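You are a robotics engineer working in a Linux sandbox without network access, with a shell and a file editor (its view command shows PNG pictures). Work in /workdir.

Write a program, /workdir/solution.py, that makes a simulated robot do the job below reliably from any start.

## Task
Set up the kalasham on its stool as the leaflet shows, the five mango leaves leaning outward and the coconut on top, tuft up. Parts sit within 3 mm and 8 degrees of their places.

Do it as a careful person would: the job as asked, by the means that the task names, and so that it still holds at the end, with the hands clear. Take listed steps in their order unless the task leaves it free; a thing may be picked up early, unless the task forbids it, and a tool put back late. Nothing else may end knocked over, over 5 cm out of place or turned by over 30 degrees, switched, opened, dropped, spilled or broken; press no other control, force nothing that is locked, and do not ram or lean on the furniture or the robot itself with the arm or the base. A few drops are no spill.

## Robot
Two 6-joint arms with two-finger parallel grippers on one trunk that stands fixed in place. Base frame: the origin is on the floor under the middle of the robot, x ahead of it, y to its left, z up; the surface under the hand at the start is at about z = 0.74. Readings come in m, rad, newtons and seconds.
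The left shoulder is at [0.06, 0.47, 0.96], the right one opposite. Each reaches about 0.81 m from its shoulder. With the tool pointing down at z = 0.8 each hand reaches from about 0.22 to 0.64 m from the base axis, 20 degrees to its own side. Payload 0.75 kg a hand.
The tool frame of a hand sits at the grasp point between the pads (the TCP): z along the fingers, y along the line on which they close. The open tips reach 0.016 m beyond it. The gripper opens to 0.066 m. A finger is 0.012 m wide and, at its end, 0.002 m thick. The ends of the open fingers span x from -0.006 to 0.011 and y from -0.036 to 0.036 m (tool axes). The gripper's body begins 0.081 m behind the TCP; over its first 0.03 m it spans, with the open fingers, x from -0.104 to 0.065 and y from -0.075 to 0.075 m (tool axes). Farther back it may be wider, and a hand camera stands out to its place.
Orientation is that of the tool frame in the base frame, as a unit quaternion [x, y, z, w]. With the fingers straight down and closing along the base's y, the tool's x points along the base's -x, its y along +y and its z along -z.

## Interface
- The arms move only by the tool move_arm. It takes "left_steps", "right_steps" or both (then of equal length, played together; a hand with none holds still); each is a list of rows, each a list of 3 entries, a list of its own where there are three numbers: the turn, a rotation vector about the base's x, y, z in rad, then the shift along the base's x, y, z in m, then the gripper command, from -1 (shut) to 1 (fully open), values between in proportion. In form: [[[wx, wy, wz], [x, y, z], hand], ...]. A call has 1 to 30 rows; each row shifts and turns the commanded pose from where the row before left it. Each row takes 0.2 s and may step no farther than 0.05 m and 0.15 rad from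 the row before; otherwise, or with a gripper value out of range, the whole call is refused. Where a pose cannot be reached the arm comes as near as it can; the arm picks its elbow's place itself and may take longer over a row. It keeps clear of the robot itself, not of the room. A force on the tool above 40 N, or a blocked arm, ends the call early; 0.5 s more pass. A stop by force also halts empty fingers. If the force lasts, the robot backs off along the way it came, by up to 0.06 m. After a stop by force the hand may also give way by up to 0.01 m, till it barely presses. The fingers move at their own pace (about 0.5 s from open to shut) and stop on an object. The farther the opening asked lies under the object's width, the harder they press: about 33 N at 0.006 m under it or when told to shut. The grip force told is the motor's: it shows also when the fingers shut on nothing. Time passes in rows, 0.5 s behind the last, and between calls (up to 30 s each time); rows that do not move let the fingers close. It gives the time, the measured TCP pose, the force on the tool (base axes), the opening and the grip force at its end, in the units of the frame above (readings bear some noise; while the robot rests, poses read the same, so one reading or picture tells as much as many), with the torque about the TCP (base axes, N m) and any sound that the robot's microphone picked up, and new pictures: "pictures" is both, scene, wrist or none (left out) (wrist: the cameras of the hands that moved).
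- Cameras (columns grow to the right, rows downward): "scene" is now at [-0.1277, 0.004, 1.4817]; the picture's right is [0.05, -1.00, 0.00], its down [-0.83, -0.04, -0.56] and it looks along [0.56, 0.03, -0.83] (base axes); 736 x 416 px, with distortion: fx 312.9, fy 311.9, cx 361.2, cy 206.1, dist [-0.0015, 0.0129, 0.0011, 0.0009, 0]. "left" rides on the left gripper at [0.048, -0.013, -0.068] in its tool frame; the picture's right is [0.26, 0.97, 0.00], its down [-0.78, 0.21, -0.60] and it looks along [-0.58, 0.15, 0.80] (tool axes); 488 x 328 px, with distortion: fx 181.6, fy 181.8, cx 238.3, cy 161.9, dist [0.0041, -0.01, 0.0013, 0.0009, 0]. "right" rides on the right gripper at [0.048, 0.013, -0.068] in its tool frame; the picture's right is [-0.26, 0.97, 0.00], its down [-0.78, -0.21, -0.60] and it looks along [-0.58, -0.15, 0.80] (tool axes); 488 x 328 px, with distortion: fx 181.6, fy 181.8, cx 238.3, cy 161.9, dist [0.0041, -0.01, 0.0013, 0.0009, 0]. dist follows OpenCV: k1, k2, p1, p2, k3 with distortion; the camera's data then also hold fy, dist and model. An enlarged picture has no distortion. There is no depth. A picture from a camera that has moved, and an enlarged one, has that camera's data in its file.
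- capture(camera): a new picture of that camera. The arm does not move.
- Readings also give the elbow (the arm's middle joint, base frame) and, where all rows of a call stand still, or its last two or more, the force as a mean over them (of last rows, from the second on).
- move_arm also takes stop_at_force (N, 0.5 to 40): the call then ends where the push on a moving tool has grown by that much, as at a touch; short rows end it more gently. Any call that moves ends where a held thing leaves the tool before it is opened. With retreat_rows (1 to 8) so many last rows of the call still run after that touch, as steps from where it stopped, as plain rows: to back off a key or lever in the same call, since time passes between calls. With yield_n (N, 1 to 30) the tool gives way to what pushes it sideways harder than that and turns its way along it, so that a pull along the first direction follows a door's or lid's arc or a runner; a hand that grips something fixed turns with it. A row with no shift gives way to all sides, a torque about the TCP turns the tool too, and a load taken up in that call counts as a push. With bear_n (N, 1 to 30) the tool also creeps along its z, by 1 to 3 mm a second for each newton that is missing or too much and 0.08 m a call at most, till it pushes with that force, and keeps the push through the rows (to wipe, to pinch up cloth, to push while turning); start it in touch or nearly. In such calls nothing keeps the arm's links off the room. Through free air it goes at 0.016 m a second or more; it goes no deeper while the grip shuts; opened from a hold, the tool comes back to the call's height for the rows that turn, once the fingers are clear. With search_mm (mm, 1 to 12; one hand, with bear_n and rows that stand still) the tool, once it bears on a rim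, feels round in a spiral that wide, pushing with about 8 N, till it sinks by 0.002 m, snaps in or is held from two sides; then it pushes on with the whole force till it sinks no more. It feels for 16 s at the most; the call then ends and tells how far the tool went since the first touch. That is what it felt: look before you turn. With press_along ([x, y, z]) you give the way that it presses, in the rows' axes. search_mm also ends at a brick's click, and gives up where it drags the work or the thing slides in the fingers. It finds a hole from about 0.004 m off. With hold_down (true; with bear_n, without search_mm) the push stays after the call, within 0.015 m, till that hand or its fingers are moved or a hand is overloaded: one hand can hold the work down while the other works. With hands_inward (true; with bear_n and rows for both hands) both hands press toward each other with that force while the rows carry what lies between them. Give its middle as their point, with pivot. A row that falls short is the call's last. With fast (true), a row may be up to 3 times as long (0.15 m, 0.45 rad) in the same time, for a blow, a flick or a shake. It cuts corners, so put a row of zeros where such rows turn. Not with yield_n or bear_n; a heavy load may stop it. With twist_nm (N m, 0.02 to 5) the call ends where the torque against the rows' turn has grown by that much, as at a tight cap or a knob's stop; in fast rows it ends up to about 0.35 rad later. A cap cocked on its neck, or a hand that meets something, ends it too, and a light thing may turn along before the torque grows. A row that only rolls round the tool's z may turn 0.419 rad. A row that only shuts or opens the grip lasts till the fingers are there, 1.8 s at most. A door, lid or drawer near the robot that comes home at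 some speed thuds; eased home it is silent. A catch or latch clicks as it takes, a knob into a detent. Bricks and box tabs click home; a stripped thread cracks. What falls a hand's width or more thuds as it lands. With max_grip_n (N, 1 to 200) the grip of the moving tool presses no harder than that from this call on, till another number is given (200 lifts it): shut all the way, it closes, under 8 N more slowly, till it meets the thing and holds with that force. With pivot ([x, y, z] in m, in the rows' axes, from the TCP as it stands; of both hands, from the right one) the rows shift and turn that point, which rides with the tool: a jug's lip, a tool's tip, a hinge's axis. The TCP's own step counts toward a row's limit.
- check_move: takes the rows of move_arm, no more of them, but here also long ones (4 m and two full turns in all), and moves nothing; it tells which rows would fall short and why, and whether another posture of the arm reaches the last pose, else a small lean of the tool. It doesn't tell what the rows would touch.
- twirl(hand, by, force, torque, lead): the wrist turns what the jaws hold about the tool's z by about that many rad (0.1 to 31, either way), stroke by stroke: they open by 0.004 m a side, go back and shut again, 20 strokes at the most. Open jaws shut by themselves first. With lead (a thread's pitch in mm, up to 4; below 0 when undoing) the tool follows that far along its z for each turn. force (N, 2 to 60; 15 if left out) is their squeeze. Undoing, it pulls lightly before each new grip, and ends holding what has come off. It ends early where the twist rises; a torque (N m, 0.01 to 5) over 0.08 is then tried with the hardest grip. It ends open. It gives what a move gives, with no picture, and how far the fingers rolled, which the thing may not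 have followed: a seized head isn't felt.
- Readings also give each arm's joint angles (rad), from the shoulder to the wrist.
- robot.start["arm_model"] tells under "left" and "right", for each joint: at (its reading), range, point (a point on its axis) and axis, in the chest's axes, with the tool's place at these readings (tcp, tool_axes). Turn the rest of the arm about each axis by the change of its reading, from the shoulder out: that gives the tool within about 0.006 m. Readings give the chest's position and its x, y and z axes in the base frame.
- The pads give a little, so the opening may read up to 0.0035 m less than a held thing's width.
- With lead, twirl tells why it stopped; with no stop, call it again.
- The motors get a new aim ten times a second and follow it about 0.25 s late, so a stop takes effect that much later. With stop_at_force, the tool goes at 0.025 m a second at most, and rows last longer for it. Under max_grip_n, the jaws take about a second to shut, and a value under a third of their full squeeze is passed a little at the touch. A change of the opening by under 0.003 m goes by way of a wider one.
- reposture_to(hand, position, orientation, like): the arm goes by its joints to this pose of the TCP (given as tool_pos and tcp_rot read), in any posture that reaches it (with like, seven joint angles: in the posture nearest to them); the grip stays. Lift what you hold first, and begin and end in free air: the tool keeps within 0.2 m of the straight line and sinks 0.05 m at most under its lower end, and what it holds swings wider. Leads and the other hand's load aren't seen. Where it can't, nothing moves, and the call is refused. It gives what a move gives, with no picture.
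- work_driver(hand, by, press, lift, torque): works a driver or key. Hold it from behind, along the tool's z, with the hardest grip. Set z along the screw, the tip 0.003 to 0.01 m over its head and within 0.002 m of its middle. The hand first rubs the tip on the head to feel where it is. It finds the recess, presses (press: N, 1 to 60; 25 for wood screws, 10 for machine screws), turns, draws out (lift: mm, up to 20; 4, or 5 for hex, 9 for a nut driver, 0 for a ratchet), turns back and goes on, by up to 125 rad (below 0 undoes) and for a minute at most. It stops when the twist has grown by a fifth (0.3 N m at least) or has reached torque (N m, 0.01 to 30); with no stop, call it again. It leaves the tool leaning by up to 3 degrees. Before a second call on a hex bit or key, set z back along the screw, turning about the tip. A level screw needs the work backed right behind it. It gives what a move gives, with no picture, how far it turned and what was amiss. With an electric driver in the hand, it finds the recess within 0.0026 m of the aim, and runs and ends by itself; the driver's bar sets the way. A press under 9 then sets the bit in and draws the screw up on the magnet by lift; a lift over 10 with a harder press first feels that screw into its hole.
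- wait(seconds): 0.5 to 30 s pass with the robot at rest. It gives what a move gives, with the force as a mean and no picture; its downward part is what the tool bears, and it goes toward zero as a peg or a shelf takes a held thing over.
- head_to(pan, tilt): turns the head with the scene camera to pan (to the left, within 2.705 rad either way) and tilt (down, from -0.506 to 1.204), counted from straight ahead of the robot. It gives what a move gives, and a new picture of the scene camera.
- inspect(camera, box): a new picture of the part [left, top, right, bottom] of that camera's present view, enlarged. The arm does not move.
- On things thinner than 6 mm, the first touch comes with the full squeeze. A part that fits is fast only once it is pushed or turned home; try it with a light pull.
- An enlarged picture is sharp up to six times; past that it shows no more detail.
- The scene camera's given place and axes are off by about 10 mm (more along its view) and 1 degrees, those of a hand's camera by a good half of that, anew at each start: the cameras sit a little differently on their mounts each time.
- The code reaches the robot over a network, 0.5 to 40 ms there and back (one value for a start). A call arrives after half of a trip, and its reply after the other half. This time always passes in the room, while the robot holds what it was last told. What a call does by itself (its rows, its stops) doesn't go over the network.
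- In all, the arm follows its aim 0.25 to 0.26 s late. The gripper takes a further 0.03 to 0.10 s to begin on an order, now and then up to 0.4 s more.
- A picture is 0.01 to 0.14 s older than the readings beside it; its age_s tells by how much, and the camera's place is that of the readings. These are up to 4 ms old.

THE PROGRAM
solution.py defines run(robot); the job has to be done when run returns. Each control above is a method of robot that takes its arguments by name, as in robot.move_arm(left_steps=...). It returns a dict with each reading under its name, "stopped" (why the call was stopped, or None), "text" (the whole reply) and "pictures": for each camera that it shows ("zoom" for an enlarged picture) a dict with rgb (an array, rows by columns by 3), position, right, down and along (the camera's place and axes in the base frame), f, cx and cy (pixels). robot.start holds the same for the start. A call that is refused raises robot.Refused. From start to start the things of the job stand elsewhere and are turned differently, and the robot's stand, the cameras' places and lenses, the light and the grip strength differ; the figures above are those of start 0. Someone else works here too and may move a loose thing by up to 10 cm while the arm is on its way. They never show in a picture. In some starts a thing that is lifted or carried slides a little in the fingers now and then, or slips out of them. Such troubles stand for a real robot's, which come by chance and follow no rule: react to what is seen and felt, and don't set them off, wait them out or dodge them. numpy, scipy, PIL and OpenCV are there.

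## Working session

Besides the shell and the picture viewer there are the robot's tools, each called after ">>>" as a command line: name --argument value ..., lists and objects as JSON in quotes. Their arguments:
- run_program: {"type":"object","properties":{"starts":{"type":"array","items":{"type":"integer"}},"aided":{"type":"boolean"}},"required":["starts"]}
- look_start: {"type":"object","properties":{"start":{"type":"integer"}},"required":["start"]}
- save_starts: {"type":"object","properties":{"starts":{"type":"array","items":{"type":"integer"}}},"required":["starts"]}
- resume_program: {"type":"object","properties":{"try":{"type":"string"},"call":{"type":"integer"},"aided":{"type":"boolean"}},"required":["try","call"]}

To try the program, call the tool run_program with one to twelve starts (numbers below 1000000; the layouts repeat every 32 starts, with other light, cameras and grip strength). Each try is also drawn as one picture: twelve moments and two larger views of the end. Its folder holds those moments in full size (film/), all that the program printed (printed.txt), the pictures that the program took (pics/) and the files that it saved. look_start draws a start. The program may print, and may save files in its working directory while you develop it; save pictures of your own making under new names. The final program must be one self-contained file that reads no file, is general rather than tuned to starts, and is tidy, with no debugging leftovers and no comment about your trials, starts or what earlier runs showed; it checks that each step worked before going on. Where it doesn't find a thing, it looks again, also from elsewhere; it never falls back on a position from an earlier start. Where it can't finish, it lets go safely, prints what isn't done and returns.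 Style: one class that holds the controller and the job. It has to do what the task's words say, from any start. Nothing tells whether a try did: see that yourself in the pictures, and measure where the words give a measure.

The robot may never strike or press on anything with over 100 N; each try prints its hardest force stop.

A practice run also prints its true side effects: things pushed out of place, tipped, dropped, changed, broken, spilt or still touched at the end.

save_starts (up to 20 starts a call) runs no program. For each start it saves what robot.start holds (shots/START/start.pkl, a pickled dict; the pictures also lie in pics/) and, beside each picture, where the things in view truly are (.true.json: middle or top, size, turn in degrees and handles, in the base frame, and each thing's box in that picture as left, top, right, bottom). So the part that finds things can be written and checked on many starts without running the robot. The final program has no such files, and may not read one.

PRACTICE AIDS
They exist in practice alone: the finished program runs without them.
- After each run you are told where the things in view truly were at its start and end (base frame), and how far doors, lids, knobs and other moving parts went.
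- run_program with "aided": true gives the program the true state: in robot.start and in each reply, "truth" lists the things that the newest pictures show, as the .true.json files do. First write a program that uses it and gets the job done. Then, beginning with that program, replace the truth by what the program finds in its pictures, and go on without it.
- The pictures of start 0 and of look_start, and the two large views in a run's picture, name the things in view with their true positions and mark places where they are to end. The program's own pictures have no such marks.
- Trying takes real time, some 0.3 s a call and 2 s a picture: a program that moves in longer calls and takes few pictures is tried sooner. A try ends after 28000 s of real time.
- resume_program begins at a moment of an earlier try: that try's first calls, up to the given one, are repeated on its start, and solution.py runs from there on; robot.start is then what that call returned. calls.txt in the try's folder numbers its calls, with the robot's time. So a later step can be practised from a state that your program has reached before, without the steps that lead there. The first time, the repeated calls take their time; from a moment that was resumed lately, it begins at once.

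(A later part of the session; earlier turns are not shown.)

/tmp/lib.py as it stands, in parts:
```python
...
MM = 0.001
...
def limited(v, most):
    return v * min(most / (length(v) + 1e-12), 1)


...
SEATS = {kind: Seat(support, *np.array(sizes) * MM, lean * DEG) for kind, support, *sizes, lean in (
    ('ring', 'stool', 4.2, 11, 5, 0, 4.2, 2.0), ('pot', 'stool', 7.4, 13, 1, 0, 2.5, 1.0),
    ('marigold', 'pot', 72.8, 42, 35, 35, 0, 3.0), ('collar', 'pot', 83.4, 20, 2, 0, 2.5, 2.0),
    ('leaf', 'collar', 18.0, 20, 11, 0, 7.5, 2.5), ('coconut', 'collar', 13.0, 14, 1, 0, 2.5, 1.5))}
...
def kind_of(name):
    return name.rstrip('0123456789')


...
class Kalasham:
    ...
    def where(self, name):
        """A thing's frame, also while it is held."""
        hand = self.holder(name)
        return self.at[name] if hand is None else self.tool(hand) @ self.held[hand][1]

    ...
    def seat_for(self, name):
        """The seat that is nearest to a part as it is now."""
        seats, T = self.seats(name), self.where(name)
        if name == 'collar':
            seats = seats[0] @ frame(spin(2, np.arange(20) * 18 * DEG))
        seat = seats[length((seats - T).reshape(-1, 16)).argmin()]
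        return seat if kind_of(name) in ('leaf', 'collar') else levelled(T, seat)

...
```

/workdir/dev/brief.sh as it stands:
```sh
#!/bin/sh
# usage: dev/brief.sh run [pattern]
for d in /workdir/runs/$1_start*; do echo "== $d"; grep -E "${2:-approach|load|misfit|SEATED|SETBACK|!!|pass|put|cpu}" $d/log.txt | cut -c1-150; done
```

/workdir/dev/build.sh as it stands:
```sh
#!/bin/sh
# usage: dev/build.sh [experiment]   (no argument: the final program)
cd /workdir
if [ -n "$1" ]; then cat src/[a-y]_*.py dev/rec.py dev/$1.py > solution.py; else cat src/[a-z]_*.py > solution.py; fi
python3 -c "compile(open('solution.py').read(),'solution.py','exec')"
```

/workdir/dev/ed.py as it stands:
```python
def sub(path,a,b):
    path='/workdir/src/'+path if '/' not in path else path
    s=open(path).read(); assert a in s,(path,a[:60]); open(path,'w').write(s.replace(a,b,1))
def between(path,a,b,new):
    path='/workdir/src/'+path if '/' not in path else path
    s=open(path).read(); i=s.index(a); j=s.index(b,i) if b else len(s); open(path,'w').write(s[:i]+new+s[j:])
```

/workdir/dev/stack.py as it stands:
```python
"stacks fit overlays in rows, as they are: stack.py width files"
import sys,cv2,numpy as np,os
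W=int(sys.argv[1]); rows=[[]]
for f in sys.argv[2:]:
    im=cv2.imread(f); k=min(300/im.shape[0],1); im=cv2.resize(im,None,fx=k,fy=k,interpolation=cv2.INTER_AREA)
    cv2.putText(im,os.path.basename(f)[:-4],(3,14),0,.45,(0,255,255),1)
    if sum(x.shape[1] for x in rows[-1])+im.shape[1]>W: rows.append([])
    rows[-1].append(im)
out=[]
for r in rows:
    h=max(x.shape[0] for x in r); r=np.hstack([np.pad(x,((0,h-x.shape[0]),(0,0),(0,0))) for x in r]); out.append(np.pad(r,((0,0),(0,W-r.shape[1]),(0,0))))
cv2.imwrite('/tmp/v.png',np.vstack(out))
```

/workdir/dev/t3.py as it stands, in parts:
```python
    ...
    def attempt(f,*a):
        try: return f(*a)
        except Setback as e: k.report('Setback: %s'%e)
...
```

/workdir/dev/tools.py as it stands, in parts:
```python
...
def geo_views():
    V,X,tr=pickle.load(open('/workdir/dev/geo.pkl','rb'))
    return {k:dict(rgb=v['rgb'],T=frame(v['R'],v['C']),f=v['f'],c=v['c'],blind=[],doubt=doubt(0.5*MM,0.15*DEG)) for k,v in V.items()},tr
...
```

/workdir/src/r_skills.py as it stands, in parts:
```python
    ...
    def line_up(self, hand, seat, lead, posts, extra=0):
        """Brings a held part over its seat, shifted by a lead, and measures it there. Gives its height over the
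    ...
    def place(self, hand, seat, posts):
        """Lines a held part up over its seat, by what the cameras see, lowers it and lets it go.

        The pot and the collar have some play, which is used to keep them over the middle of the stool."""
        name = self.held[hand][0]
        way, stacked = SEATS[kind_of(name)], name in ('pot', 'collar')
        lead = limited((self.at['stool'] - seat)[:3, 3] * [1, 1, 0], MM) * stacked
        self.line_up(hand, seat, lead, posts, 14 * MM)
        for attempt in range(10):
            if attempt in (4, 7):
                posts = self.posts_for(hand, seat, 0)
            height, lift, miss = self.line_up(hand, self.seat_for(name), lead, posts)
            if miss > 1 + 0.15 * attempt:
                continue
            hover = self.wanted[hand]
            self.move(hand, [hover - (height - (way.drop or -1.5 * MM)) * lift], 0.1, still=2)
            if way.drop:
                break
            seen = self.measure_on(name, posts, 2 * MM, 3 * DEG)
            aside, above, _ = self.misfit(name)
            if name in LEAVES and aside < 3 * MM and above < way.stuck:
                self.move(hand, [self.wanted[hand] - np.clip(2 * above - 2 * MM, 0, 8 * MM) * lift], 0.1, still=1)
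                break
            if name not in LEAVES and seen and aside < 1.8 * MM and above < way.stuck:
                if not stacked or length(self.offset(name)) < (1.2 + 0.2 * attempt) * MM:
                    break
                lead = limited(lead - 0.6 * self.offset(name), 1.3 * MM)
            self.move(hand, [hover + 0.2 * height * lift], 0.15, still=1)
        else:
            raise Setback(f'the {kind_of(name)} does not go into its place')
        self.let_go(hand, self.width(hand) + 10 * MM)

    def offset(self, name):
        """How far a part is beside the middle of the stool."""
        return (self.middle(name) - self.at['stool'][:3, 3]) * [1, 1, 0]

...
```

```bash
cd /workdir && sed -n 300,366p runs/035_start322/log.txt | grep -v "fit collar" | cut -c1-130; echo; sed -n 262,320p runs/035_start328/log.txt | grep -v "fit collar"| cut -c1-130
```

```text
 614  998s   fit leaf5 0.65 0.84/7 0.66/41 0.85/38 moved 1.9mm 1.7° err[ 0 -2 -2] tilt 1/2
 614  998s   misfit leaf5 [ 0.2  0.8 -0.8] 1.9°
 616 1001s   grip right miss [-0.8  0.9  3.2] -> [-0.7  0.  -1.3] w 12.2 F 0.0 lean 71
 621 1006s   fit leaf5 0.65 0.96/32 0.67/50 0.67/40 moved 2.7mm 2.3° err[ 0 -1 -1] tilt 2/4
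 621 1006s   misfit leaf5 [ 0.5  0.7 -0.2] 2.5°
 621 1006s SEATED leaf5 
 626 1023s   see leaf right ['leaf4 0.88 err[0 1 0] tilt 65/66']
 626 1023s approach right leaf4 w2 tip [21.  0. 49.] cost 3.8
 630 1034s   fit leaf4 0.86 0.96/89 0.95/96 moved 1.3mm 0.2° err[0 2 1] tilt 65/66
 634 1042s   settle x3 [-0.1  0.6 -0.8]
 636 1046s   grip right miss [ 0.3 -0.1  0.1] -> [2.1 1.7 3.7] w 2.5 F 20.7 lean 16
 639 1049s   load leaf4 0.65 0.66/13 0.84/43 tries 1 shift [0.3 0.7 1.4] turn [-1.  7.  0.] w 2.5 err[-2  1  3] tilt 99/100
 641 1059s   posts 2
 641 1059s place right leaf4
 642 1062s   settle x1 [-0.9  1.4  0.9]
 648 1074s   fit leaf4 0.51 0.53/52 0.88/51 0.37/61 moved 3.6mm 2.1° err[ 0 -2  3] tilt 1/1
 654 1089s   settle x6 [-0.3 -1.2  0.1]
 659 1096s   fit leaf4 0.62 0.73/50 0.64/68 0.73/55 moved 2.4mm 2.0° err[0 0 1] tilt 2/3
 661 1101s   settle x2 [ 0.3  0.1 -1. ]
 666 1109s   fit leaf4 0.61 0.75/49 0.81/55 0.53/70 moved 1.8mm 1.5° err[-2  0  1] tilt 3/3
 667 1111s   settle x1 [-0.3  0.  -0.1]
 672 1119s   fit leaf4 0.63 0.83/50 0.58/70 0.69/56 moved 1.0mm 0.6° err[-1 -1  1] tilt 2/2
 673 1121s   settle x1 [-0.3  0.2  0.9]
 678 1128s   fit leaf4 0.61 0.80/52 0.75/55 0.53/71 moved 1.1mm 0.3° err[-2 -1  1] tilt 1/2
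 684 1138s   fit leaf4 0.66 0.77/50 0.61/69 0.81/57 moved 1.3mm 1.4° err[-1 -1  1] tilt 1/2
 684 1138s   misfit leaf4 [ 4.5  0.9 15.6] 1.0°
 685 1141s   posts 2
 686 1144s   settle x1 [ 0.3  0.4 -1. ]
 691 1152s   fit leaf4 0.61 0.83/51 0.72/60 0.57/71 moved 1.7mm 1.2° err[-2  0  0] tilt 1/2
 692 1155s   settle x1 [-0.4  0.1 -0.8]
 696 1160s   fit leaf4 0.63 0.87/52 0.63/73 0.71/60 moved 0.6mm 0.4° err[-2  0  0] tilt 2/3
 697 1163s   settle x1 [ 0.5 -0.3 -0.1]
 701 1169s   fit leaf4 0.64 0.84/53 0.64/60 0.73/72 moved 1.6mm 1.7° err[-1  0 -2] tilt 1/2
 706 1178s   fit leaf4 0.61 0.79/48 0.67/71 0.72/58 moved 1.1mm 0.8° err[ 0  0 -2] tilt 1/2
 706 1178s   misfit leaf4 [ 3.7  0.8 12.7] 2.8°
 707 1180s   posts 2
 708 1183s   settle x1 [ 0.5 -0.2  0.2]
 713 1193s   fit leaf4 0.62 0.80/52 0.75/62 0.59/65 moved 0.7mm 0.5° err[ 0  0 -1] tilt 2/3
 715 1198s   settle x2 [ 0.2 -0.1 -0.8]
 719 1204s   fit leaf4 0.65 0.86/53 0.62/66 0.75/62 moved 0.7mm 0.1° err[ 0  0 -2] tilt 1/2
 724 1212s   fit leaf4 0.65 0.89/50 0.72/58 0.68/60 moved 0.4mm 0.7° err[-1  0 -1] tilt 1/2
 724 1212s   misfit leaf4 [ 1.8  1.1 12.8] 0.7°
 729 1223s   settle x4 [ 0.3 -0.3 -0.2]
 733 1229s   fit leaf4 0.66 0.80/50 0.76/65 0.70/62 moved 0.6mm 1.0° err[ 0  0 -1] tilt 3/3
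 733 1229s SETBACK Setback: the leaf does not go into its place.
 737 1238s   load leaf4 0.53 0.89/13 0.70/50 tries 13 shift [-0.   0.1 -0.3] turn [ 0.  0. -0.] w 2.4 err[-1  0 -1] tilt 3/3
 737 1238s review
 738 1238s   fit stool 0.70 0.70/160 moved 0.1mm 0.0° err[0 0 0] tilt 0/0
 738 1238s   posts 2
 746 1259s   fit pot 0.63 0.75/69 0.85/63 0.74/30 moved 1.1mm 0.1° err[0 1 1] tilt 0/0
 746 1259s   fit stool 0.78 0.76/162 0.73/94 0.93/48 moved 0.1mm 0.0° err[0 0 0] tilt 0/0

 450  846s   fit leaf3 0.58 0.74/60 0.73/61 0.53/53 moved 1.4mm 1.0° err[ 0 -2  1] tilt 1/2
 450  846s   misfit leaf3 [ 3.6  0.3 15.1] 3.1°
 454  855s   settle x3 [-0.8  0.1 -0.3]
 459  867s   fit leaf3 0.52 0.61/60 0.75/49 0.50/61 moved 2.1mm 0.8° err[-2 -1  1] tilt 2/3
 465  881s   fit leaf3 0.59 0.68/61 0.74/60 0.66/54 moved 1.5mm 0.4° err[-1 -2  0] tilt 1/3
 465  881s   misfit leaf3 [ 4.1  0.2 15.2] 1.0°
 467  886s   settle x1 [-0.5 -0.1  0.7]
 472  898s   fit leaf3 0.53 0.60/59 0.77/49 0.52/61 moved 1.3mm 0.6° err[-2 -1  0] tilt 1/3
 478  912s   fit leaf3 0.58 0.67/59 0.80/60 0.57/53 moved 1.6mm 1.0° err[-1 -3  1] tilt 1/4
 478  912s   misfit leaf3 [ 3.5  0.2 16.2] 1.2°
 479  916s   posts 2
 480  918s   settle x1 [ 0.1  0.1 -0.8]
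 486  928s   fit leaf3 0.50 0.59/59 0.66/44 0.55/61 moved 1.5mm 0.6° err[-2 -1  1] tilt 1/3
 492  940s   fit leaf3 0.55 0.75/60 0.61/61 0.58/50 moved 1.6mm 1.0° err[ 0 -2  1] tilt 3/4
 492  940s   misfit leaf3 [ 4.3  0.7 15.4] 3.7°
 495  948s   settle x2 [-0.4  0.5 -0.9]
 500  956s   fit leaf3 0.53 0.70/60 0.56/48 0.58/61 moved 1.2mm 0.2° err[-2 -1  1] tilt 1/3
 506  968s   fit leaf3 0.55 0.71/58 0.61/61 0.60/50 moved 1.1mm 0.5° err[ 0 -2  1] tilt 1/3
 506  968s   misfit leaf3 [ 3.3  0.9 15.8] 1.2°
 509  975s   settle x2 [ 0.4  0.4 -0. ]
 514  983s   fit leaf3 0.52 0.68/60 0.57/47 0.56/61 moved 1.9mm 0.3° err[-2 -1  1] tilt 1/3
 520  995s   fit leaf3 0.57 0.66/59 0.65/61 0.69/49 moved 1.8mm 0.5° err[ 0 -2  0] tilt 2/4
 520  995s   misfit leaf3 [ 4.   0.7 15.3] 1.3°
 521  998s   posts 2
 522 1001s   settle x1 [ 0.  -0.2 -1.1]
 528 1014s   fit leaf3 0.58 0.73/61 0.63/56 0.62/67 moved 2.4mm 0.4° err[-2 -1  1] tilt 2/3
 534 1029s   fit leaf3 0.38 0.46/44 0.19/57 0.78/59 moved 2.1mm 2.0° err[-2  0  2] tilt 1/2
 534 1029s   misfit leaf3 [ 3.8 -0.6  3.5] 3.2°
 539 1041s   settle x4 [-0.4  0.5 -0.4]
 544 1051s   fit leaf3 0.59 0.74/61 0.52/56 0.71/66 moved 0.2mm 0.3° err[-3  0  0] tilt 2/2
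 550 1064s   fit leaf3 0.33 0.35/50 0.24/53 0.83/58 moved 1.9mm 2.3° err[-2 -1  1] tilt 1/1
 550 1064s   misfit leaf3 [ 3.8 -0.6  2.7] 1.6°
 552 1069s   settle x1 [-0.5 -0.1 -0.2]
 557 1079s   fit leaf3 0.60 0.73/61 0.59/56 0.68/66 moved 0.6mm 0.7° err[-2  0  0] tilt 1/2
 563 1094s   fit leaf3 0.33 0.36/52 0.21/53 0.86/59 moved 2.2mm 2.4° err[-2 -1  1] tilt 1/0
 563 1094s   misfit leaf3 [ 3.6 -2.6  2.3] 1.7°
 564 1097s SETBACK Setback: the leaf does not go into its place.
 568 1105s   load leaf3 0.56 0.54/26 0.86/54 tries 1 shift [-0.2  0.4 -0. ] turn [-3. -0. -0.] w 1.6 err[-2  0  0] tilt 3/3
 568 1105s review
 569 1105s   fit stool 0.73 0.73/137 moved 0.4mm 0.0° err[-1  0  1] tilt 0/0
 569 1105s   posts 2
 576 1122s   fit pot 0.52 0.71/70 0.70/27 0.65/39 moved 1.7mm 0.0° err[-1  1  1] tilt 0/0
```

```bash
cd /workdir && ls runs/035_start328/fits | sed -n '/^04[4-7]/p' | tr '\n' ' '; python3 dev/stack.py 1200 runs/035_start328/fits/0459_leaf3.jpg runs/035_start328/fits/0465_leaf3.jpg runs/035_start322/fits/0678_leaf4.jpg runs/035_start322/fits/0684_leaf4.jpg; grep -n "def make_leaf" -A32 src/c_solids.py; grep -n "def make_collar" -A25 src/c_solids.py
```

```text
0444_leaf3.jpg 0450_leaf3.jpg 0459_leaf3.jpg 0465_leaf3.jpg 0472_leaf3.jpg 0478_leaf3.jpg 126:def make_leaf(stem=(1.45, 4.1, 24.8), span=92.8, lean=(29.5, 44.7, 57.6), fold=(0.11, 0.45), vein=0.8,
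127-              widths=(5.5, 9.45, 12.2, 15.75, 17.3, 16.1, 12.9, 7.9, 1.0)):
128-    """The stem stands on the origin along z; the blade leans toward x, its rims folded up a little."""
129-    s = np.linspace(0, 1, 161)
130-    tilt = np.polyval(np.polyfit([0, 0.5, 1], lean, 2), s) * DEG
131-    along = np.column_stack([np.sin(tilt), 0 * s, np.cos(tilt)])
132-    outward = np.cross(EY, along)
133-    spine = (stem[2] * UP + np.vstack([[0, 0, 0], np.cumsum(along[1:] + along[:-1], 0) * span / 320])) * MM
134-    half = PchipInterpolator([0, 0.06, 0.125, 0.25, 0.4, 0.55, 0.7, 0.85, 1], widths)(s) * MM
135-    size = np.array([stem[0], stem[1], stem[2] / 2]) * MM
136-    grid = np.stack(np.meshgrid(*[np.arange(-40, 130) * MM] * 2, indexing='ij'), -1)
137-    nearest = cKDTree(spine[:, ::2]).query(grid)[1]
138-
139-    def surface(i, y):
140-        return spine[i] + y[:, None] * EY - fold[0] * np.abs(y)[:, None] * outward[i]
141-
142-    def distance(P):
143-        cell = np.clip(P[..., ::2] / MM + 40.5, 0, 169).astype(int)
144-        i = nearest[cell[..., 0], cell[..., 1]]
145-        d, y = P - spine[i], np.abs(P[..., 1])
146-        beside = np.maximum(y - half[i], np.abs((d * along[i]).sum(-1)) - 1.2 * MM)
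147-        above = np.abs((d * outward[i]).sum(-1) + fold[0] * np.minimum(y, half[i])) - 0.9 * MM
148-        blade = np.hypot(np.maximum(above, 0), np.maximum(beside, 0)) + np.minimum(np.maximum(above, beside), 0)
149-        return np.minimum(blade, box_distance(P, size[2] * UP, size))
150-
151-    def edges(eye):
152-        found = []
153-        i = np.arange(0, 161, 5)
154-        for side in (1, -1):
155-            rim = surface(i, side * half[i])
156-            normal = outward[i] + side * fold[0] * EY
157-            facing = np.sign(((rim - eye) * normal).sum(1))
158-            flank = np.sign((rim - eye) @ EY * side)
101:def make_collar(flange=52.5, under=16.0, deck=19.0, cup=(29.7, 26.4, 24.0), bore=(20.1, 14.0), spigot=22.6,
102-                at=44.45, half=(4.5, 7.2), top=33.0):
103-    outline = [(bore[0], 0), (spigot, 0), (spigot, under), (flange, under), (flange, deck), (cup[0], deck),
104-               (cup[0], cup[2]), (cup[1], cup[2]), bore]
105-    body = lathe(np.array(outline) * MM,
106-                 np.array([(flange, under), (flange, deck), (cup[0], cup[2]), (cup[1], cup[2]), (bore[0], 0),
107-                           (spigot, 0)]) * MM, [])
108-    turns = [rot(UP * k * 72 * DEG) for k in range(5)]
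109-    middle, size = np.array([at, 0, (deck + top) / 2]) * MM, np.array([*half, (top - deck) / 2]) * MM
110-    lines = rectangle(*half, top, (4, 6), at)
111-    lines += [stroke([(at + i * half[0], j * half[1], deck + 1), (at + i * half[0], j * half[1], top - 1)], 5)
112-              for i in (-1, 1) for j in (-1, 1)]
113-    P, T, kind = joined(lines)
114-    sockets = [(P @ R.T * MM, T @ R.T, kind) for R in turns]
115-
116-    def distance(P):
117-        a = wrap(np.arctan2(P[..., 1], P[..., 0]), 72 * DEG)
118-        r = np.hypot(P[..., 0], P[..., 1])
119-        folded = np.stack([r * np.cos(a), r * np.sin(a), P[..., 2]], -1)
120-        return np.minimum(body['distance'](P), box_distance(folded, middle, size))
121-
122-    skin = np.vstack([body['skin']] + [box_skin(middle, size, 5 * MM) @ R.T for R in turns])
123-    return solid(distance, lambda eye: joined([body['edges'](eye)] + sockets), skin)
124-
125-
126-def make_leaf(stem=(1.45, 4.1, 24.8), span=92.8, lean=(29.5, 44.7, 57.6), fold=(0.11, 0.45), vein=0.8,
```

View /tmp/v.png

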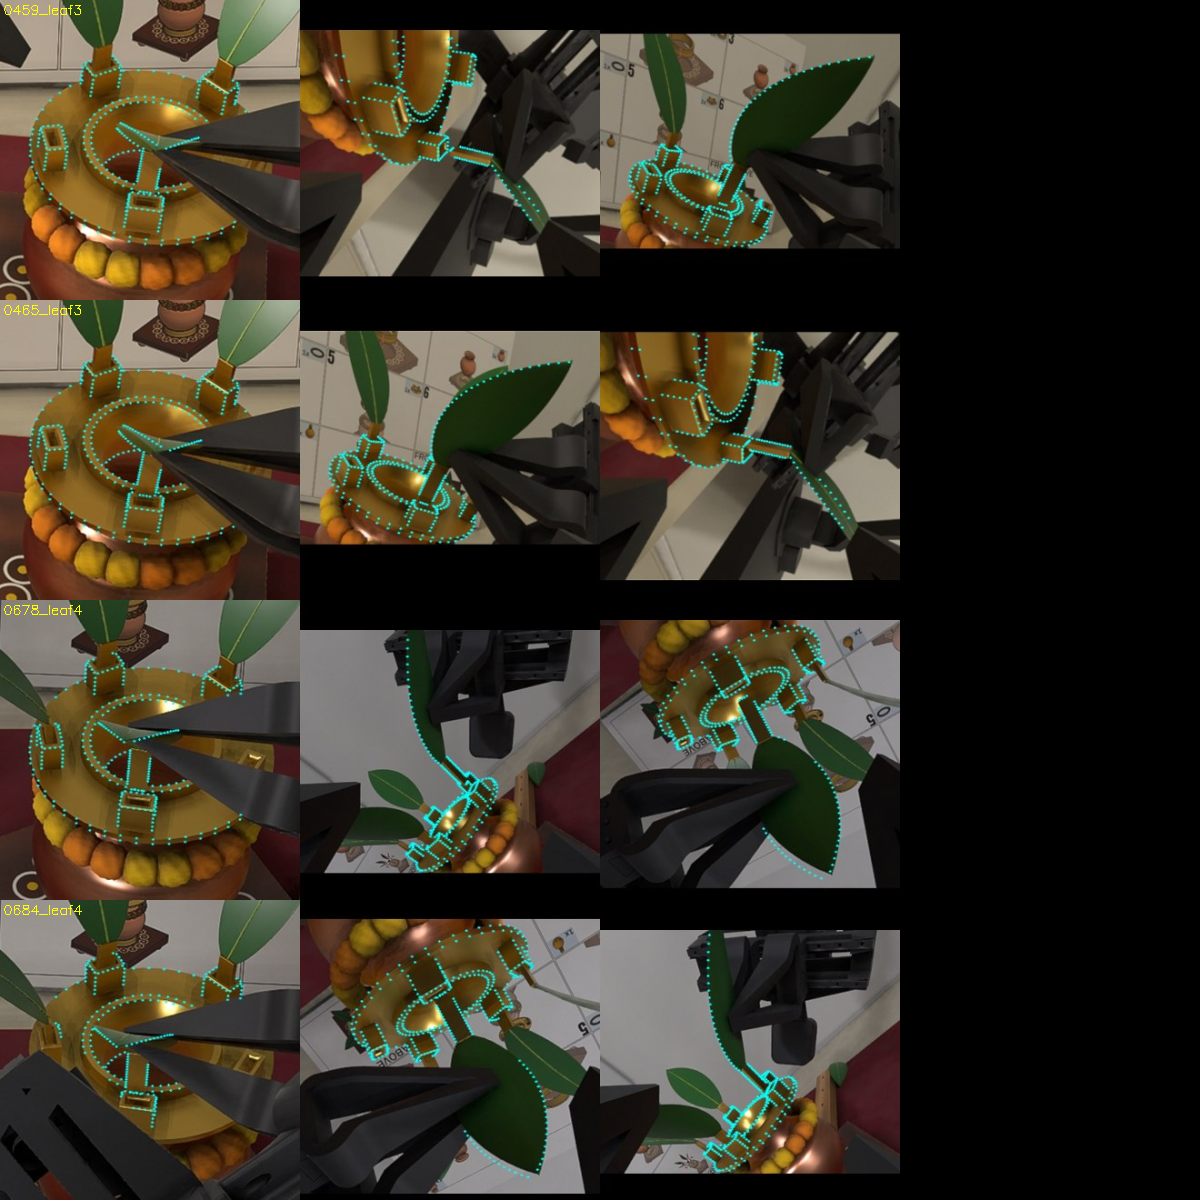

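```bash
cd /workdir && cp -r src /tmp/src_038 && python3 - <<'E'
import sys; sys.path.insert(0,'/workdir/dev')
from ed import *
f='src/r_skills.py'
sub(f,'''        The pot and the collar have some play, which is used to keep them over the middle of the stool."""
        name = self.held[hand][0]
        way, stacked = SEATS[kind_of(name)], name in ('pot', 'collar')
''','''        The pot and the collar have some play, which is used to keep them over the middle of the stool.
        If a part comes down beside its seat, that drift is allowed for in the next attempt."""
        name, drift = self.held[hand][0], np.zeros(3)
        way, stacked = SEATS[kind_of(name)], name in ('pot', 'collar')
''')
sub(f,"self.line_up(hand, self.seat_for(name), lead, posts)\n            if miss","self.line_up(hand, self.seat_for(name), lead - drift, posts)\n            if miss")
sub(f,'''                lead = limited(lead - 0.6 * self.offset(name), 1.3 * MM)
''','''                lead = limited(lead - 0.6 * self.offset(name), 1.3 * MM)
            elif seen and aside > 1.2 * MM:
                beside = (self.where(name) - self.seat_for(name))[:3, 3] * [1, 1, 0]
                drift = limited(drift + limited(0.5 * beside, 1.3 * MM), 3 * MM)
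''')
E
grep -n "def limited" -A4 src/*.py; dev/build.sh t1
```

```text
src/a_math.py:30:def limited(v, most):
src/a_math.py-31-    return v * min(most / (length(v) + 1e-12), 1)
src/a_math.py-32-
src/a_math.py-33-
src/a_math.py-34-def rot(v):
```

>>> run_program --starts '[384,393,394,396,397,398]' --aided true

```text
start 384: the program ran to its end; ended at 515 s after 392 calls; force stops 0; side effects: none; picture: runs/039_start384/film.png
truly, at the start (base frame, m): kalasham stool middle [0.497, -0.019, 0.764], turned -34.0 degrees; brass pot ring middle [0.333, 0.012, 0.759], turned 84.0 degrees; kalasham pot middle [0.525, 0.152, 0.798], turned 9.0 degrees; marigold ring middle [0.447, 0.361, 0.757], turned 4.0 degrees; brass leaf collar middle [0.376, -0.211, 0.765], turned -7.0 degrees; enamel mango leaf middle [0.553, -0.17, 0.797], turned 0.0 degrees; enamel mango leaf middle [0.428, -0.329, 0.751], turned 30.0 degrees; enamel mango leaf middle [0.583, -0.234, 0.751], turned -39.0 degrees; enamel mango leaf middle [0.61, -0.469, 0.741], turned -56.0 degrees; enamel mango leaf middle [0.577, -0.376, 0.746], turned -20.0 degrees; turmeric coconut middle [0.688, 0.288, 0.808], turned -59.0 degrees; red felt board middle [0.5, -0.01, 0.753], turned -90.0 degrees
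truly, at the end (base frame, m): kalasham stool middle [0.497, -0.019, 0.764], turned -34.0 degrees; brass pot ring middle [0.493, -0.024, 0.788], turned 2.0 degrees; kalasham pot middle [0.525, 0.152, 0.798], turned 9.0 degrees; marigold ring middle [0.447, 0.361, 0.757], turned 4.0 degrees; brass leaf collar middle [0.376, -0.211, 0.765], turned -7.0 degrees; enamel mango leaf middle [0.553, -0.17, 0.797], turned 0.0 degrees; enamel mango leaf middle [0.428, -0.329, 0.751], turned 30.0 degrees; enamel mango leaf middle [0.583, -0.234, 0.751], turned -39.0 degrees; enamel mango leaf middle [0.61, -0.469, 0.741], turned -56.0 degrees; enamel mango leaf middle [0.577, -0.376, 0.746], turned -20.0 degrees; turmeric coconut middle [0.688, 0.288, 0.808], turned -59.0 degrees
0 done

start 393: the program ran to its end; ended at 1049 s after 581 calls; force stops 0; side effects: none; picture: runs/039_start393/film.png
truly, at the start (base frame, m): kalasham stool middle [0.53, -0.06, 0.764], turned -91.0 degrees; brass pot ring middle [0.347, -0.008, 0.76], turned 119.0 degrees; kalasham pot middle [0.544, 0.089, 0.798], turned -163.0 degrees; marigold ring middle [0.43, 0.294, 0.757], turned -111.0 degrees; brass leaf collar middle [0.341, -0.218, 0.765], turned -161.0 degrees; enamel mango leaf middle [0.545, -0.229, 0.751], turned 144.0 degrees; enamel mango leaf middle [0.546, -0.407, 0.748], turned 137.0 degrees; enamel mango leaf middle [0.535, -0.495, 0.741], turned -148.0 degrees; enamel mango leaf middle [0.44, -0.374, 0.751], turned 160.0 degrees; enamel mango leaf middle [0.624, -0.365, 0.751], turned -125.0 degrees; turmeric coconut middle [0.653, 0.23, 0.817], turned -12.0 degrees; red felt board middle [0.5, -0.06, 0.753], turned -91.0 degrees
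truly, at the end (base frame, m): kalasham stool middle [0.529, -0.061, 0.764], turned -91.0 degrees; brass pot ring middle [0.529, -0.062, 0.783], turned 44.0 degrees; kalasham pot middle [0.528, -0.063, 0.835], turned 152.0 degrees; marigold ring middle [0.528, -0.062, 0.859], turned -34.0 degrees; brass leaf collar middle [0.528, -0.063, 0.885], turned 90.0 degrees; enamel mango leaf middle [0.503, 0.011, 0.932], turned 108.0 degrees; enamel mango leaf middle [0.449, -0.064, 0.932], turned -180.0 degrees; enamel mango leaf middle [0.592, -0.017, 0.932], turned 36.0 degrees; enamel mango leaf middle [0.593, -0.109, 0.932], turned -36.0 degrees; enamel mango leaf middle [0.504, -0.139, 0.932], turned -108.0 degrees; turmeric coconut middle [0.528, -0.064, 0.95], turned -72.0 degrees
10 done

start 394: the program ran to its end; ended at 1418 s after 787 calls; force stops 0; side effects: none; picture: runs/039_start394/film.png
truly, at the start (base frame, m): kalasham stool middle [0.522, -0.005, 0.764], turned -91.0 degrees; brass pot ring middle [0.403, 0.178, 0.76], turned -95.0 degrees; kalasham pot middle [0.544, 0.152, 0.798], turned -128.0 degrees; marigold ring middle [0.366, 0.295, 0.757], turned -6.0 degrees; brass leaf collar middle [0.445, -0.159, 0.766], turned -91.0 degrees; enamel mango leaf middle [0.336, 0.02, 0.747], turned 8.0 degrees; enamel mango leaf middle [0.441, -0.352, 0.747], turned 58.0 degrees; enamel mango leaf middle [0.532, -0.107, 0.751], turned 134.0 degrees; enamel mango leaf middle [0.568, -0.365, 0.746], turned -113.0 degrees; enamel mango leaf middle [0.624, -0.237, 0.747], turned -106.0 degrees; turmeric coconut middle [0.802, 0.278, 0.773], turned 85.0 degrees; red felt board middle [0.492, -0.004, 0.753], turned -91.0 degrees
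truly, at the end (base frame, m): kalasham stool middle [0.476, 0.018, 0.764], turned -93.0 degrees; brass pot ring middle [0.477, 0.017, 0.783], turned -27.0 degrees; kalasham pot middle [0.476, 0.017, 0.835], turned -129.0 degrees; marigold ring middle [0.476, 0.016, 0.859], turned 5.0 degrees; brass leaf collar middle [0.476, 0.015, 0.885], turned -132.0 degrees; enamel mango leaf middle [0.535, -0.038, 0.932], turned -42.0 degrees; enamel mango leaf middle [0.445, -0.057, 0.932], turned -114.0 degrees; enamel mango leaf middle [0.398, 0.023, 0.932], turned 174.0 degrees; enamel mango leaf middle [0.545, 0.055, 0.932], turned 30.0 degrees; enamel mango leaf middle [0.459, 0.093, 0.932], turned 102.0 degrees; turmeric coconut middle [0.477, 0.015, 0.95], turned -144.0 degrees
10 done

start 396: the program ran to its end; ended at 1207 s after 659 calls; force stops 0; side effects: none; picture: runs/039_start396/film.png
truly, at the start (base frame, m): kalasham stool middle [0.497, 0.004, 0.764], turned 85.0 degrees; brass pot ring middle [0.275, -0.063, 0.757], turned 71.0 degrees; kalasham pot middle [0.52, 0.165, 0.798], turned -90.0 degrees; marigold ring middle [0.365, 0.357, 0.757], turned -62.0 degrees; brass leaf collar middle [0.332, -0.213, 0.765], turned -62.0 degrees; enamel mango leaf middle [0.601, -0.325, 0.747], turned 108.0 degrees; enamel mango leaf middle [0.389, -0.369, 0.751], turned 149.0 degrees; enamel mango leaf middle [0.597, -0.418, 0.741], turned -2.0 degrees; enamel mango leaf middle [0.52, -0.203, 0.761], turned -173.0 degrees; enamel mango leaf middle [0.468, -0.412, 0.747], turned -7.0 degrees; turmeric coconut middle [0.545, 0.375, 0.817], turned -111.0 degrees; red felt board middle [0.45, -0.01, 0.753], turned -90.0 degrees
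truly, at the end (base frame, m): kalasham stool middle [0.497, 0.003, 0.764], turned 85.0 degrees; brass pot ring middle [0.497, 0.003, 0.783], turned -56.0 degrees; kalasham pot middle [0.496, 0.002, 0.835], turned -127.0 degrees; marigold ring middle [0.494, 0.002, 0.859], turned 6.0 degrees; brass leaf collar middle [0.495, 0.001, 0.885], turned -133.0 degrees; enamel mango leaf middle [0.463, -0.071, 0.932], turned -115.0 degrees; enamel mango leaf middle [0.553, -0.053, 0.932], turned -43.0 degrees; enamel mango leaf middle [0.564, 0.04, 0.932], turned 29.0 degrees; enamel mango leaf middle [0.48, 0.079, 0.932], turned 101.0 degrees; enamel mango leaf middle [0.417, 0.01, 0.932], turned 173.0 degrees; turmeric coconut middle [0.494, 0.001, 0.95], turned 153.0 degrees
10 done

start 397: the program ran to its end; ended at 1004 s after 543 calls; force stops 0; side effects: none; picture: runs/039_start397/film.png
truly, at the start (base frame, m): kalasham stool middle [0.495, 0.013, 0.764], turned 92.0 degrees; brass pot ring middle [0.37, 0.16, 0.76], turned 163.0 degrees; kalasham pot middle [0.52, 0.165, 0.798], turned -90.0 degrees; marigold ring middle [0.356, 0.315, 0.757], turned -6.0 degrees; brass leaf collar middle [0.391, -0.15, 0.765], turned -17.0 degrees; enamel mango leaf middle [0.314, 0.005, 0.747], turned 0.0 degrees; enamel mango leaf middle [0.239, -0.068, 0.742], turned 154.0 degrees; enamel mango leaf middle [0.577, -0.219, 0.746], turned 44.0 degrees; enamel mango leaf middle [0.361, -0.261, 0.751], turned 150.0 degrees; enamel mango leaf middle [0.554, -0.397, 0.747], turned 138.0 degrees; turmeric coconut middle [0.488, 0.367, 0.817], turned -116.0 degrees; red felt board middle [0.45, -0.01, 0.753], turned -90.0 degrees
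truly, at the end (base frame, m): kalasham stool middle [0.495, 0.013, 0.764], turned 92.0 degrees; brass pot ring middle [0.494, 0.013, 0.783], turned -73.0 degrees; kalasham pot middle [0.494, 0.013, 0.835], turned -86.0 degrees; marigold ring middle [0.494, 0.012, 0.859], turned 117.0 degrees; brass leaf collar middle [0.494, 0.012, 0.885], turned -49.0 degrees; enamel mango leaf middle [0.415, 0.006, 0.932], turned -175.0 degrees; enamel mango leaf middle [0.553, 0.065, 0.932], turned 41.0 degrees; enamel mango leaf middle [0.461, 0.085, 0.932], turned 113.0 degrees; enamel mango leaf middle [0.561, -0.029, 0.932], turned -31.0 degrees; enamel mango leaf middle [0.476, -0.064, 0.932], turned -103.0 degrees; turmeric coconut middle [0.493, 0.013, 0.95], turned -145.0 degrees
10 done

start 398: the program ran to its end; ended at 1031 s after 583 calls; force stops 0; side effects: none; picture: runs/039_start398/film.png
truly, at the start (base frame, m): kalasham stool middle [0.474, 0.026, 0.764], turned -92.0 degrees; brass pot ring middle [0.293, -0.132, 0.76], turned 67.0 degrees; kalasham pot middle [0.32, 0.163, 0.798], turned -109.0 degrees; marigold ring middle [0.319, 0.355, 0.757], turned -40.0 degrees; brass leaf collar middle [0.311, 0.01, 0.765], turned -150.0 degrees; enamel mango leaf middle [0.551, -0.352, 0.747], turned 89.0 degrees; enamel mango leaf middle [0.577, -0.153, 0.747], turned 117.0 degrees; enamel mango leaf middle [0.457, -0.08, 0.751], turned 151.0 degrees; enamel mango leaf middle [0.372, -0.315, 0.751], turned -157.0 degrees; enamel mango leaf middle [0.323, -0.251, 0.751], turned 1.0 degrees; turmeric coconut middle [0.642, 0.332, 0.808], turned -106.0 degrees; red felt board middle [0.444, 0.027, 0.753], turned -92.0 degrees
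truly, at the end (base frame, m): kalasham stool middle [0.473, 0.024, 0.764], turned -92.0 degrees; brass pot ring middle [0.473, 0.023, 0.783], turned -84.0 degrees; kalasham pot middle [0.472, 0.024, 0.835], turned -82.0 degrees; marigold ring middle [0.472, 0.024, 0.859], turned -164.0 degrees; brass leaf collar middle [0.47, 0.024, 0.885], turned -128.0 degrees; enamel mango leaf middle [0.537, 0.068, 0.932], turned 34.0 degrees; enamel mango leaf middle [0.448, 0.1, 0.932], turned 106.0 degrees; enamel mango leaf middle [0.443, -0.049, 0.932], turned -110.0 degrees; enamel mango leaf middle [0.392, 0.028, 0.932], turned 178.0 degrees; enamel mango leaf middle [0.533, -0.025, 0.932], turned -38.0 degrees; turmeric coconut middle [0.471, 0.025, 0.95], turned -138.0 degrees
10 done
```

```bash
cd /workdir; grep -v "settle\|posts" runs/039_start384/log.txt | cut -c1-140 | head -120
```

```text
   2    5s   grip left miss [ 0.1 -1.5  0.4] -> [-0.6 -0.6  0.2] w 0.3 F 24.4 lean 14
   3    7s   grip left miss [-0.6 -0.6  0.2] -> [-1.1 -0.1  0.5] w 65.8 F 0.2 lean 14
   5   11s   grip right miss [-0.2  1.7  0.5] -> [-0.7  1.3  0.3] w 0.0 F 24.1 lean 14
   6   13s   grip right miss [-0.7  1.3  0.3] -> [-1.2  0.7  0.5] w 65.5 F 0.1 lean 14
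  52   99s calibrated True [-0.004  0.002  0.   ]
  52   99s   see coconut scene ['coconut 0.89 err[ 3 -1  0] tilt 2/0']
  52   99s   see pot scene ['pot 0.82 err[2 0 1] tilt 0/0']
  52   99s   see collar scene ['collar 0.77 err[-3  1  1] tilt 2/0']
  52   99s   see marigold scene ['marigold 0.64 err[3 1 0] tilt 0/0']
  52   99s   see ring scene ['ring 0.69 err[ 0  1 -1] tilt 12/13']
  52   99s   see leaf scene ['leaf1 0.89 err[-3 -1  0] tilt 55/55', 'leaf2 0.89 err[-3  0  1] tilt 66/66', 'leaf3 0.85 err[ 1 -1 -4] tilt 3/
  53   99s   fit stool 0.77 0.77/234 moved 0.6mm 0.0° err[-1  0  0] tilt 0/0
  56  110s   see ring left ['ring 0.63 err[ 0  1 -1] tilt 12/13']
  57  114s approach right ring w7 tip [30. 11.  1.] cost 0.3
  60  119s   fit ring 0.66 0.79/149 0.71/158 moved 1.2mm 1.0° err[-1  2 -1] tilt 13/13
  67  134s   grip right miss [-0.5  0.9 -0.4] -> [ 0.5  0.7 -0.3] w 5.7 F 30.9 lean 17
  70  136s   load ring 0.67 0.83/86 0.71/98 tries 1 shift [-0.9 -0.5 -0.1] turn [-0. -0.  1.] w 5.7 err[-1  1  0] tilt 12/12
!! call 71 stopped in row 21 (right hand): the held thing left the tool; the commanded pose is now the measured one []
  71  141s SETBACK Setback: the right arm stopped: stopped in row 21 (right hand): the held thing left the tool; the commanded pose is now t
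  71  141s review
  73  145s   fit stool 0.64 0.65/234 moved 0.0mm 0.0° err[-1  0  0] tilt 0/0
  73  145s reviewed []
  74  145s   fit stool 0.63 0.63/234 moved 0.0mm 0.0° err[0 0 0] tilt 0/0
  83  145s   see ring scene []
  83  145s   see ring scene []
  86  152s   see ring right []
  90  160s   see ring right ['ring 0.43 err[-118 -196  -27] tilt 8/9']
  94  166s   see ring right []
  94  166s SETBACK Setback: the ring is not where it was.
  94  166s review
  96  169s   fit stool 0.63 0.64/234 moved 0.0mm 0.0° err[0 0 0] tilt 0/0
  96  169s reviewed []
  97  169s   fit stool 0.62 0.62/234 moved 0.0mm 0.0° err[0 0 0] tilt 0/0
 106  169s   see ring scene []
 106  169s   see ring scene []
 109  175s   see ring right []
 113  182s   see ring right ['ring 0.43 err[-122 -206  -32] tilt 3/9']
 117  189s   see ring right []
 117  189s SETBACK Setback: the ring is not where it was.
 117  189s review
 119  191s   fit stool 0.62 0.63/234 moved 0.0mm 0.0° err[0 0 0] tilt 0/0
 119  191s reviewed []
 120  191s   fit stool 0.64 0.64/234 moved 0.0mm 0.0° err[0 0 0] tilt 0/0
 129  191s   see ring scene []
 129  191s   see ring scene []
 132  197s   see ring right []
 136  204s   see ring right ['ring 0.49 err[-121 -193  -28] tilt 11/9']
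 140  212s   see ring right []
 140  212s SETBACK Setback: the ring is not where it was.
 140  212s review
 142  215s   fit stool 0.63 0.63/234 moved 0.0mm 0.0° err[-1  0  0] tilt 0/0
 142  215s reviewed []
 143  215s   fit stool 0.63 0.63/234 moved 0.0mm 0.0° err[0 0 0] tilt 0/0
 152  215s   see ring scene []
 152  215s   see ring scene []
 155  220s   see ring right []
 159  227s   see ring right ['ring 0.49 err[-124 -199  -29] tilt 84/9']
 163  235s   see ring right []
 163  235s SETBACK Setback: the ring is not where it was.
 163  235s review
 165  238s   fit stool 0.63 0.63/234 moved 0.0mm 0.0° err[-1  0  0] tilt 0/0
 165  238s reviewed []
 166  238s   fit stool 0.64 0.64/234 moved 0.0mm 0.0° err[-1  0  0] tilt 0/0
 175  238s   see ring scene []
 175  238s   see ring scene []
 178  246s   see ring right []
 182  255s   see ring right ['ring 0.43 err[-105 -196  -24] tilt 11/9']
 186  262s   see ring right []
 186  262s SETBACK Setback: the ring is not where it was.
 186  262s review
 188  266s   fit stool 0.63 0.63/234 moved 0.0mm 0.0° err[0 0 0] tilt 0/0
 188  266s reviewed []
 189  266s   fit stool 0.63 0.64/234 moved 0.0mm 0.0° err[0 0 0] tilt 0/0
 198  266s   see ring scene []
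 198  266s   see ring scene []
 201  270s   see ring right []
 205  276s   see ring right ['ring 0.44 err[-122 -193  -27] tilt 11/9']
 209  283s   see ring right []
 209  283s SETBACK Setback: the ring is not where it was.
 209  283s review
 211  287s   fit stool 0.63 0.63/234 moved 0.0mm 0.0° err[0 0 0] tilt 0/0
 211  287s reviewed []
 212  287s   fit stool 0.62 0.63/234 moved 0.0mm 0.0° err[-1  0  0] tilt 0/0
 221  287s   see ring scene []
 221  287s   see ring scene []
 224  291s   see ring right []
 228  298s   see ring right ['ring 0.45 err[-127 -202  -20] tilt 8/9']
 232  304s   see ring right []
 232  304s SETBACK Setback: the ring is not where it was.
 232  304s review
 234  306s   fit stool 0.63 0.63/234 moved 0.0mm 0.0° err[0 0 0] tilt 0/0
 234  306s reviewed []
 235  306s   fit stool 0.63 0.63/234 moved 0.0mm 0.0° err[0 0 0] tilt 0/0
 244  306s   see ring scene []
 244  306s   see ring scene []
 247  313s   see ring right []
 251  322s   see ring right []
 255  330s   see ring right []
 259  338s   see ring right []
 263  345s   see ring right []
 267  353s   see ring right []
 271  361s   see ring right []
 275  369s   see ring right []
 279  378s   see ring left []
 283  388s   see ring left []
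 287  395s   see ring left []
 291  401s   see ring left []
 295  410s   see ring left []
 299  420s   see ring left []
 299  420s SETBACK Setback: the ring is not to be found.
 299  420s review
 301  423s   fit stool 0.63 0.63/234 moved 0.0mm 0.0° err[-1  0  0] tilt 0/0
 301  423s reviewed []
 302  423s   fit stool 0.62 0.63/234 moved 0.0mm 0.0° err[-1  0  0] tilt 0/0
 311  423s   see ring scene []
 311  423s   see ring scene []
 314  427s   see ring right []
 318  433s   see ring right ['ring 0.44 err[-120 -204  -19] tilt 8/9']
 322  440s   see ring right []
 322  440s SETBACK Setback: the ring is not where it was.
```

```bash
cd /workdir && dev/brief.sh 039 "SETB|!!|put|CENTRE|PUSH|BARRED|pass|SWIVEL|cpu|END|SEATED (ring|pot|mari|coll|coco)" | cut -c1-150 | tail -90
```

```text
== /workdir/runs/039_start384
!! call 71 stopped in row 21 (right hand): the held thing left the tool; the commanded pose is now the measured one []
  71  141s SETBACK Setback: the right arm stopped: stopped in row 21 (right hand): the held thing left the tool; the commanded pose is now the measure
  94  166s SETBACK Setback: the ring is not where it was.
 117  189s SETBACK Setback: the ring is not where it was.
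 140  212s SETBACK Setback: the ring is not where it was.
 163  235s SETBACK Setback: the ring is not where it was.
 186  262s SETBACK Setback: the ring is not where it was.
 209  283s SETBACK Setback: the ring is not where it was.
 232  304s SETBACK Setback: the ring is not where it was.
 299  420s SETBACK Setback: the ring is not to be found.
 322  440s SETBACK Setback: the ring is not where it was.
 345  464s SETBACK Setback: the ring is not where it was.
 368  490s SETBACK Setback: the ring is not where it was.
 391  512s SETBACK Setback: the ring is not where it was.
 392  515s END Not in place: ring, pot, marigold, collar, leaf1, leaf2, leaf3, leaf4, leaf5, coconut.
 392  515s cpu 44.811059982
== /workdir/runs/039_start393
 110  190s SEATED ring [ 0.8 -0.4]
 159  259s SEATED pot [-0.9 -0.4]
 194  313s SEATED marigold [-0.7  0.4]
 237  370s SEATED collar [-0.4 -0.8]
!! call 427 stopped in row 8 (right hand): the held thing left the tool; the commanded pose is now the measured one []
 429  743s SETBACK Setback: the right arm stopped: stopped in row 8 (right hand): the held thing left the tool; the commanded pose is now the measured
 453  802s pass right
 572 1021s SEATED coconut [ 0.1 -2.8]
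 581 1049s END The kalasham is set up.
 581 1049s cpu 99.43408286
== /workdir/runs/039_start394
  88  168s SETBACK Setback: the ring and the stool cannot be made out together.
 177  281s SEATED ring [-0.8  0.9]
 234  354s SEATED pot [-0.6 -0.6]
 267  403s SEATED marigold [-0.4 -1.7]
 320  489s SEATED collar [-0.3 -0.4]
 451  744s pass left
 629 1079s pass right
 679 1178s SWIVEL coconut 150
 691 1210s SWIVEL coconut 105
 701 1237s SWIVEL coconut 90
 712 1267s SWIVEL coconut 75
 722 1293s SWIVEL coconut 45
 778 1396s SEATED coconut [ 0.  -2.6]
 787 1418s END The kalasham is set up.
 787 1418s cpu 123.114839165
== /workdir/runs/039_start396
  89  161s SEATED ring [-0.  -0.4]
 147  233s SEATED pot [-0.5  0.4]
 182  294s SEATED marigold [-0.9  0.3]
 227  361s SEATED collar [-1.4 -0.5]
 366  628s pass right
 493  857s SETBACK Setback: the leaf is not to be found.
 649 1170s NOT SEATED coconut [-1.7 -1.2]
 649 1170s SETBACK Setback: the coconut does not sit well.
 659 1207s END The kalasham is set up.
 659 1207s cpu 114.226833611
== /workdir/runs/039_start397
  98  185s SEATED ring [-0.7  0.1]
 147  247s SEATED pot [-0.6 -0.4]
 187  308s SEATED marigold [-0.6 -1.2]
 232  373s SEATED collar [-1.1 -1. ]
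 440  799s pass right
 534  981s SEATED coconut [-1.3 -0. ]
 543 1004s END The kalasham is set up.
 543 1004s cpu 89.738859616
== /workdir/runs/039_start398
  97  182s SEATED ring [-0.2 -1.3]
 153  253s SEATED pot [-0.7 -0.5]
 197  322s SEATED marigold [-0.4 -0.6]
 252  396s SEATED collar [-1.7  0.1]
 301  483s pass right
 448  760s SETBACK Setback: the leaf does not sit well.
 475  826s pass right
 574 1010s SEATED coconut [-1.7  0.7]
 583 1031s END The kalasham is set up.
 583 1031s cpu 114.066166606
```

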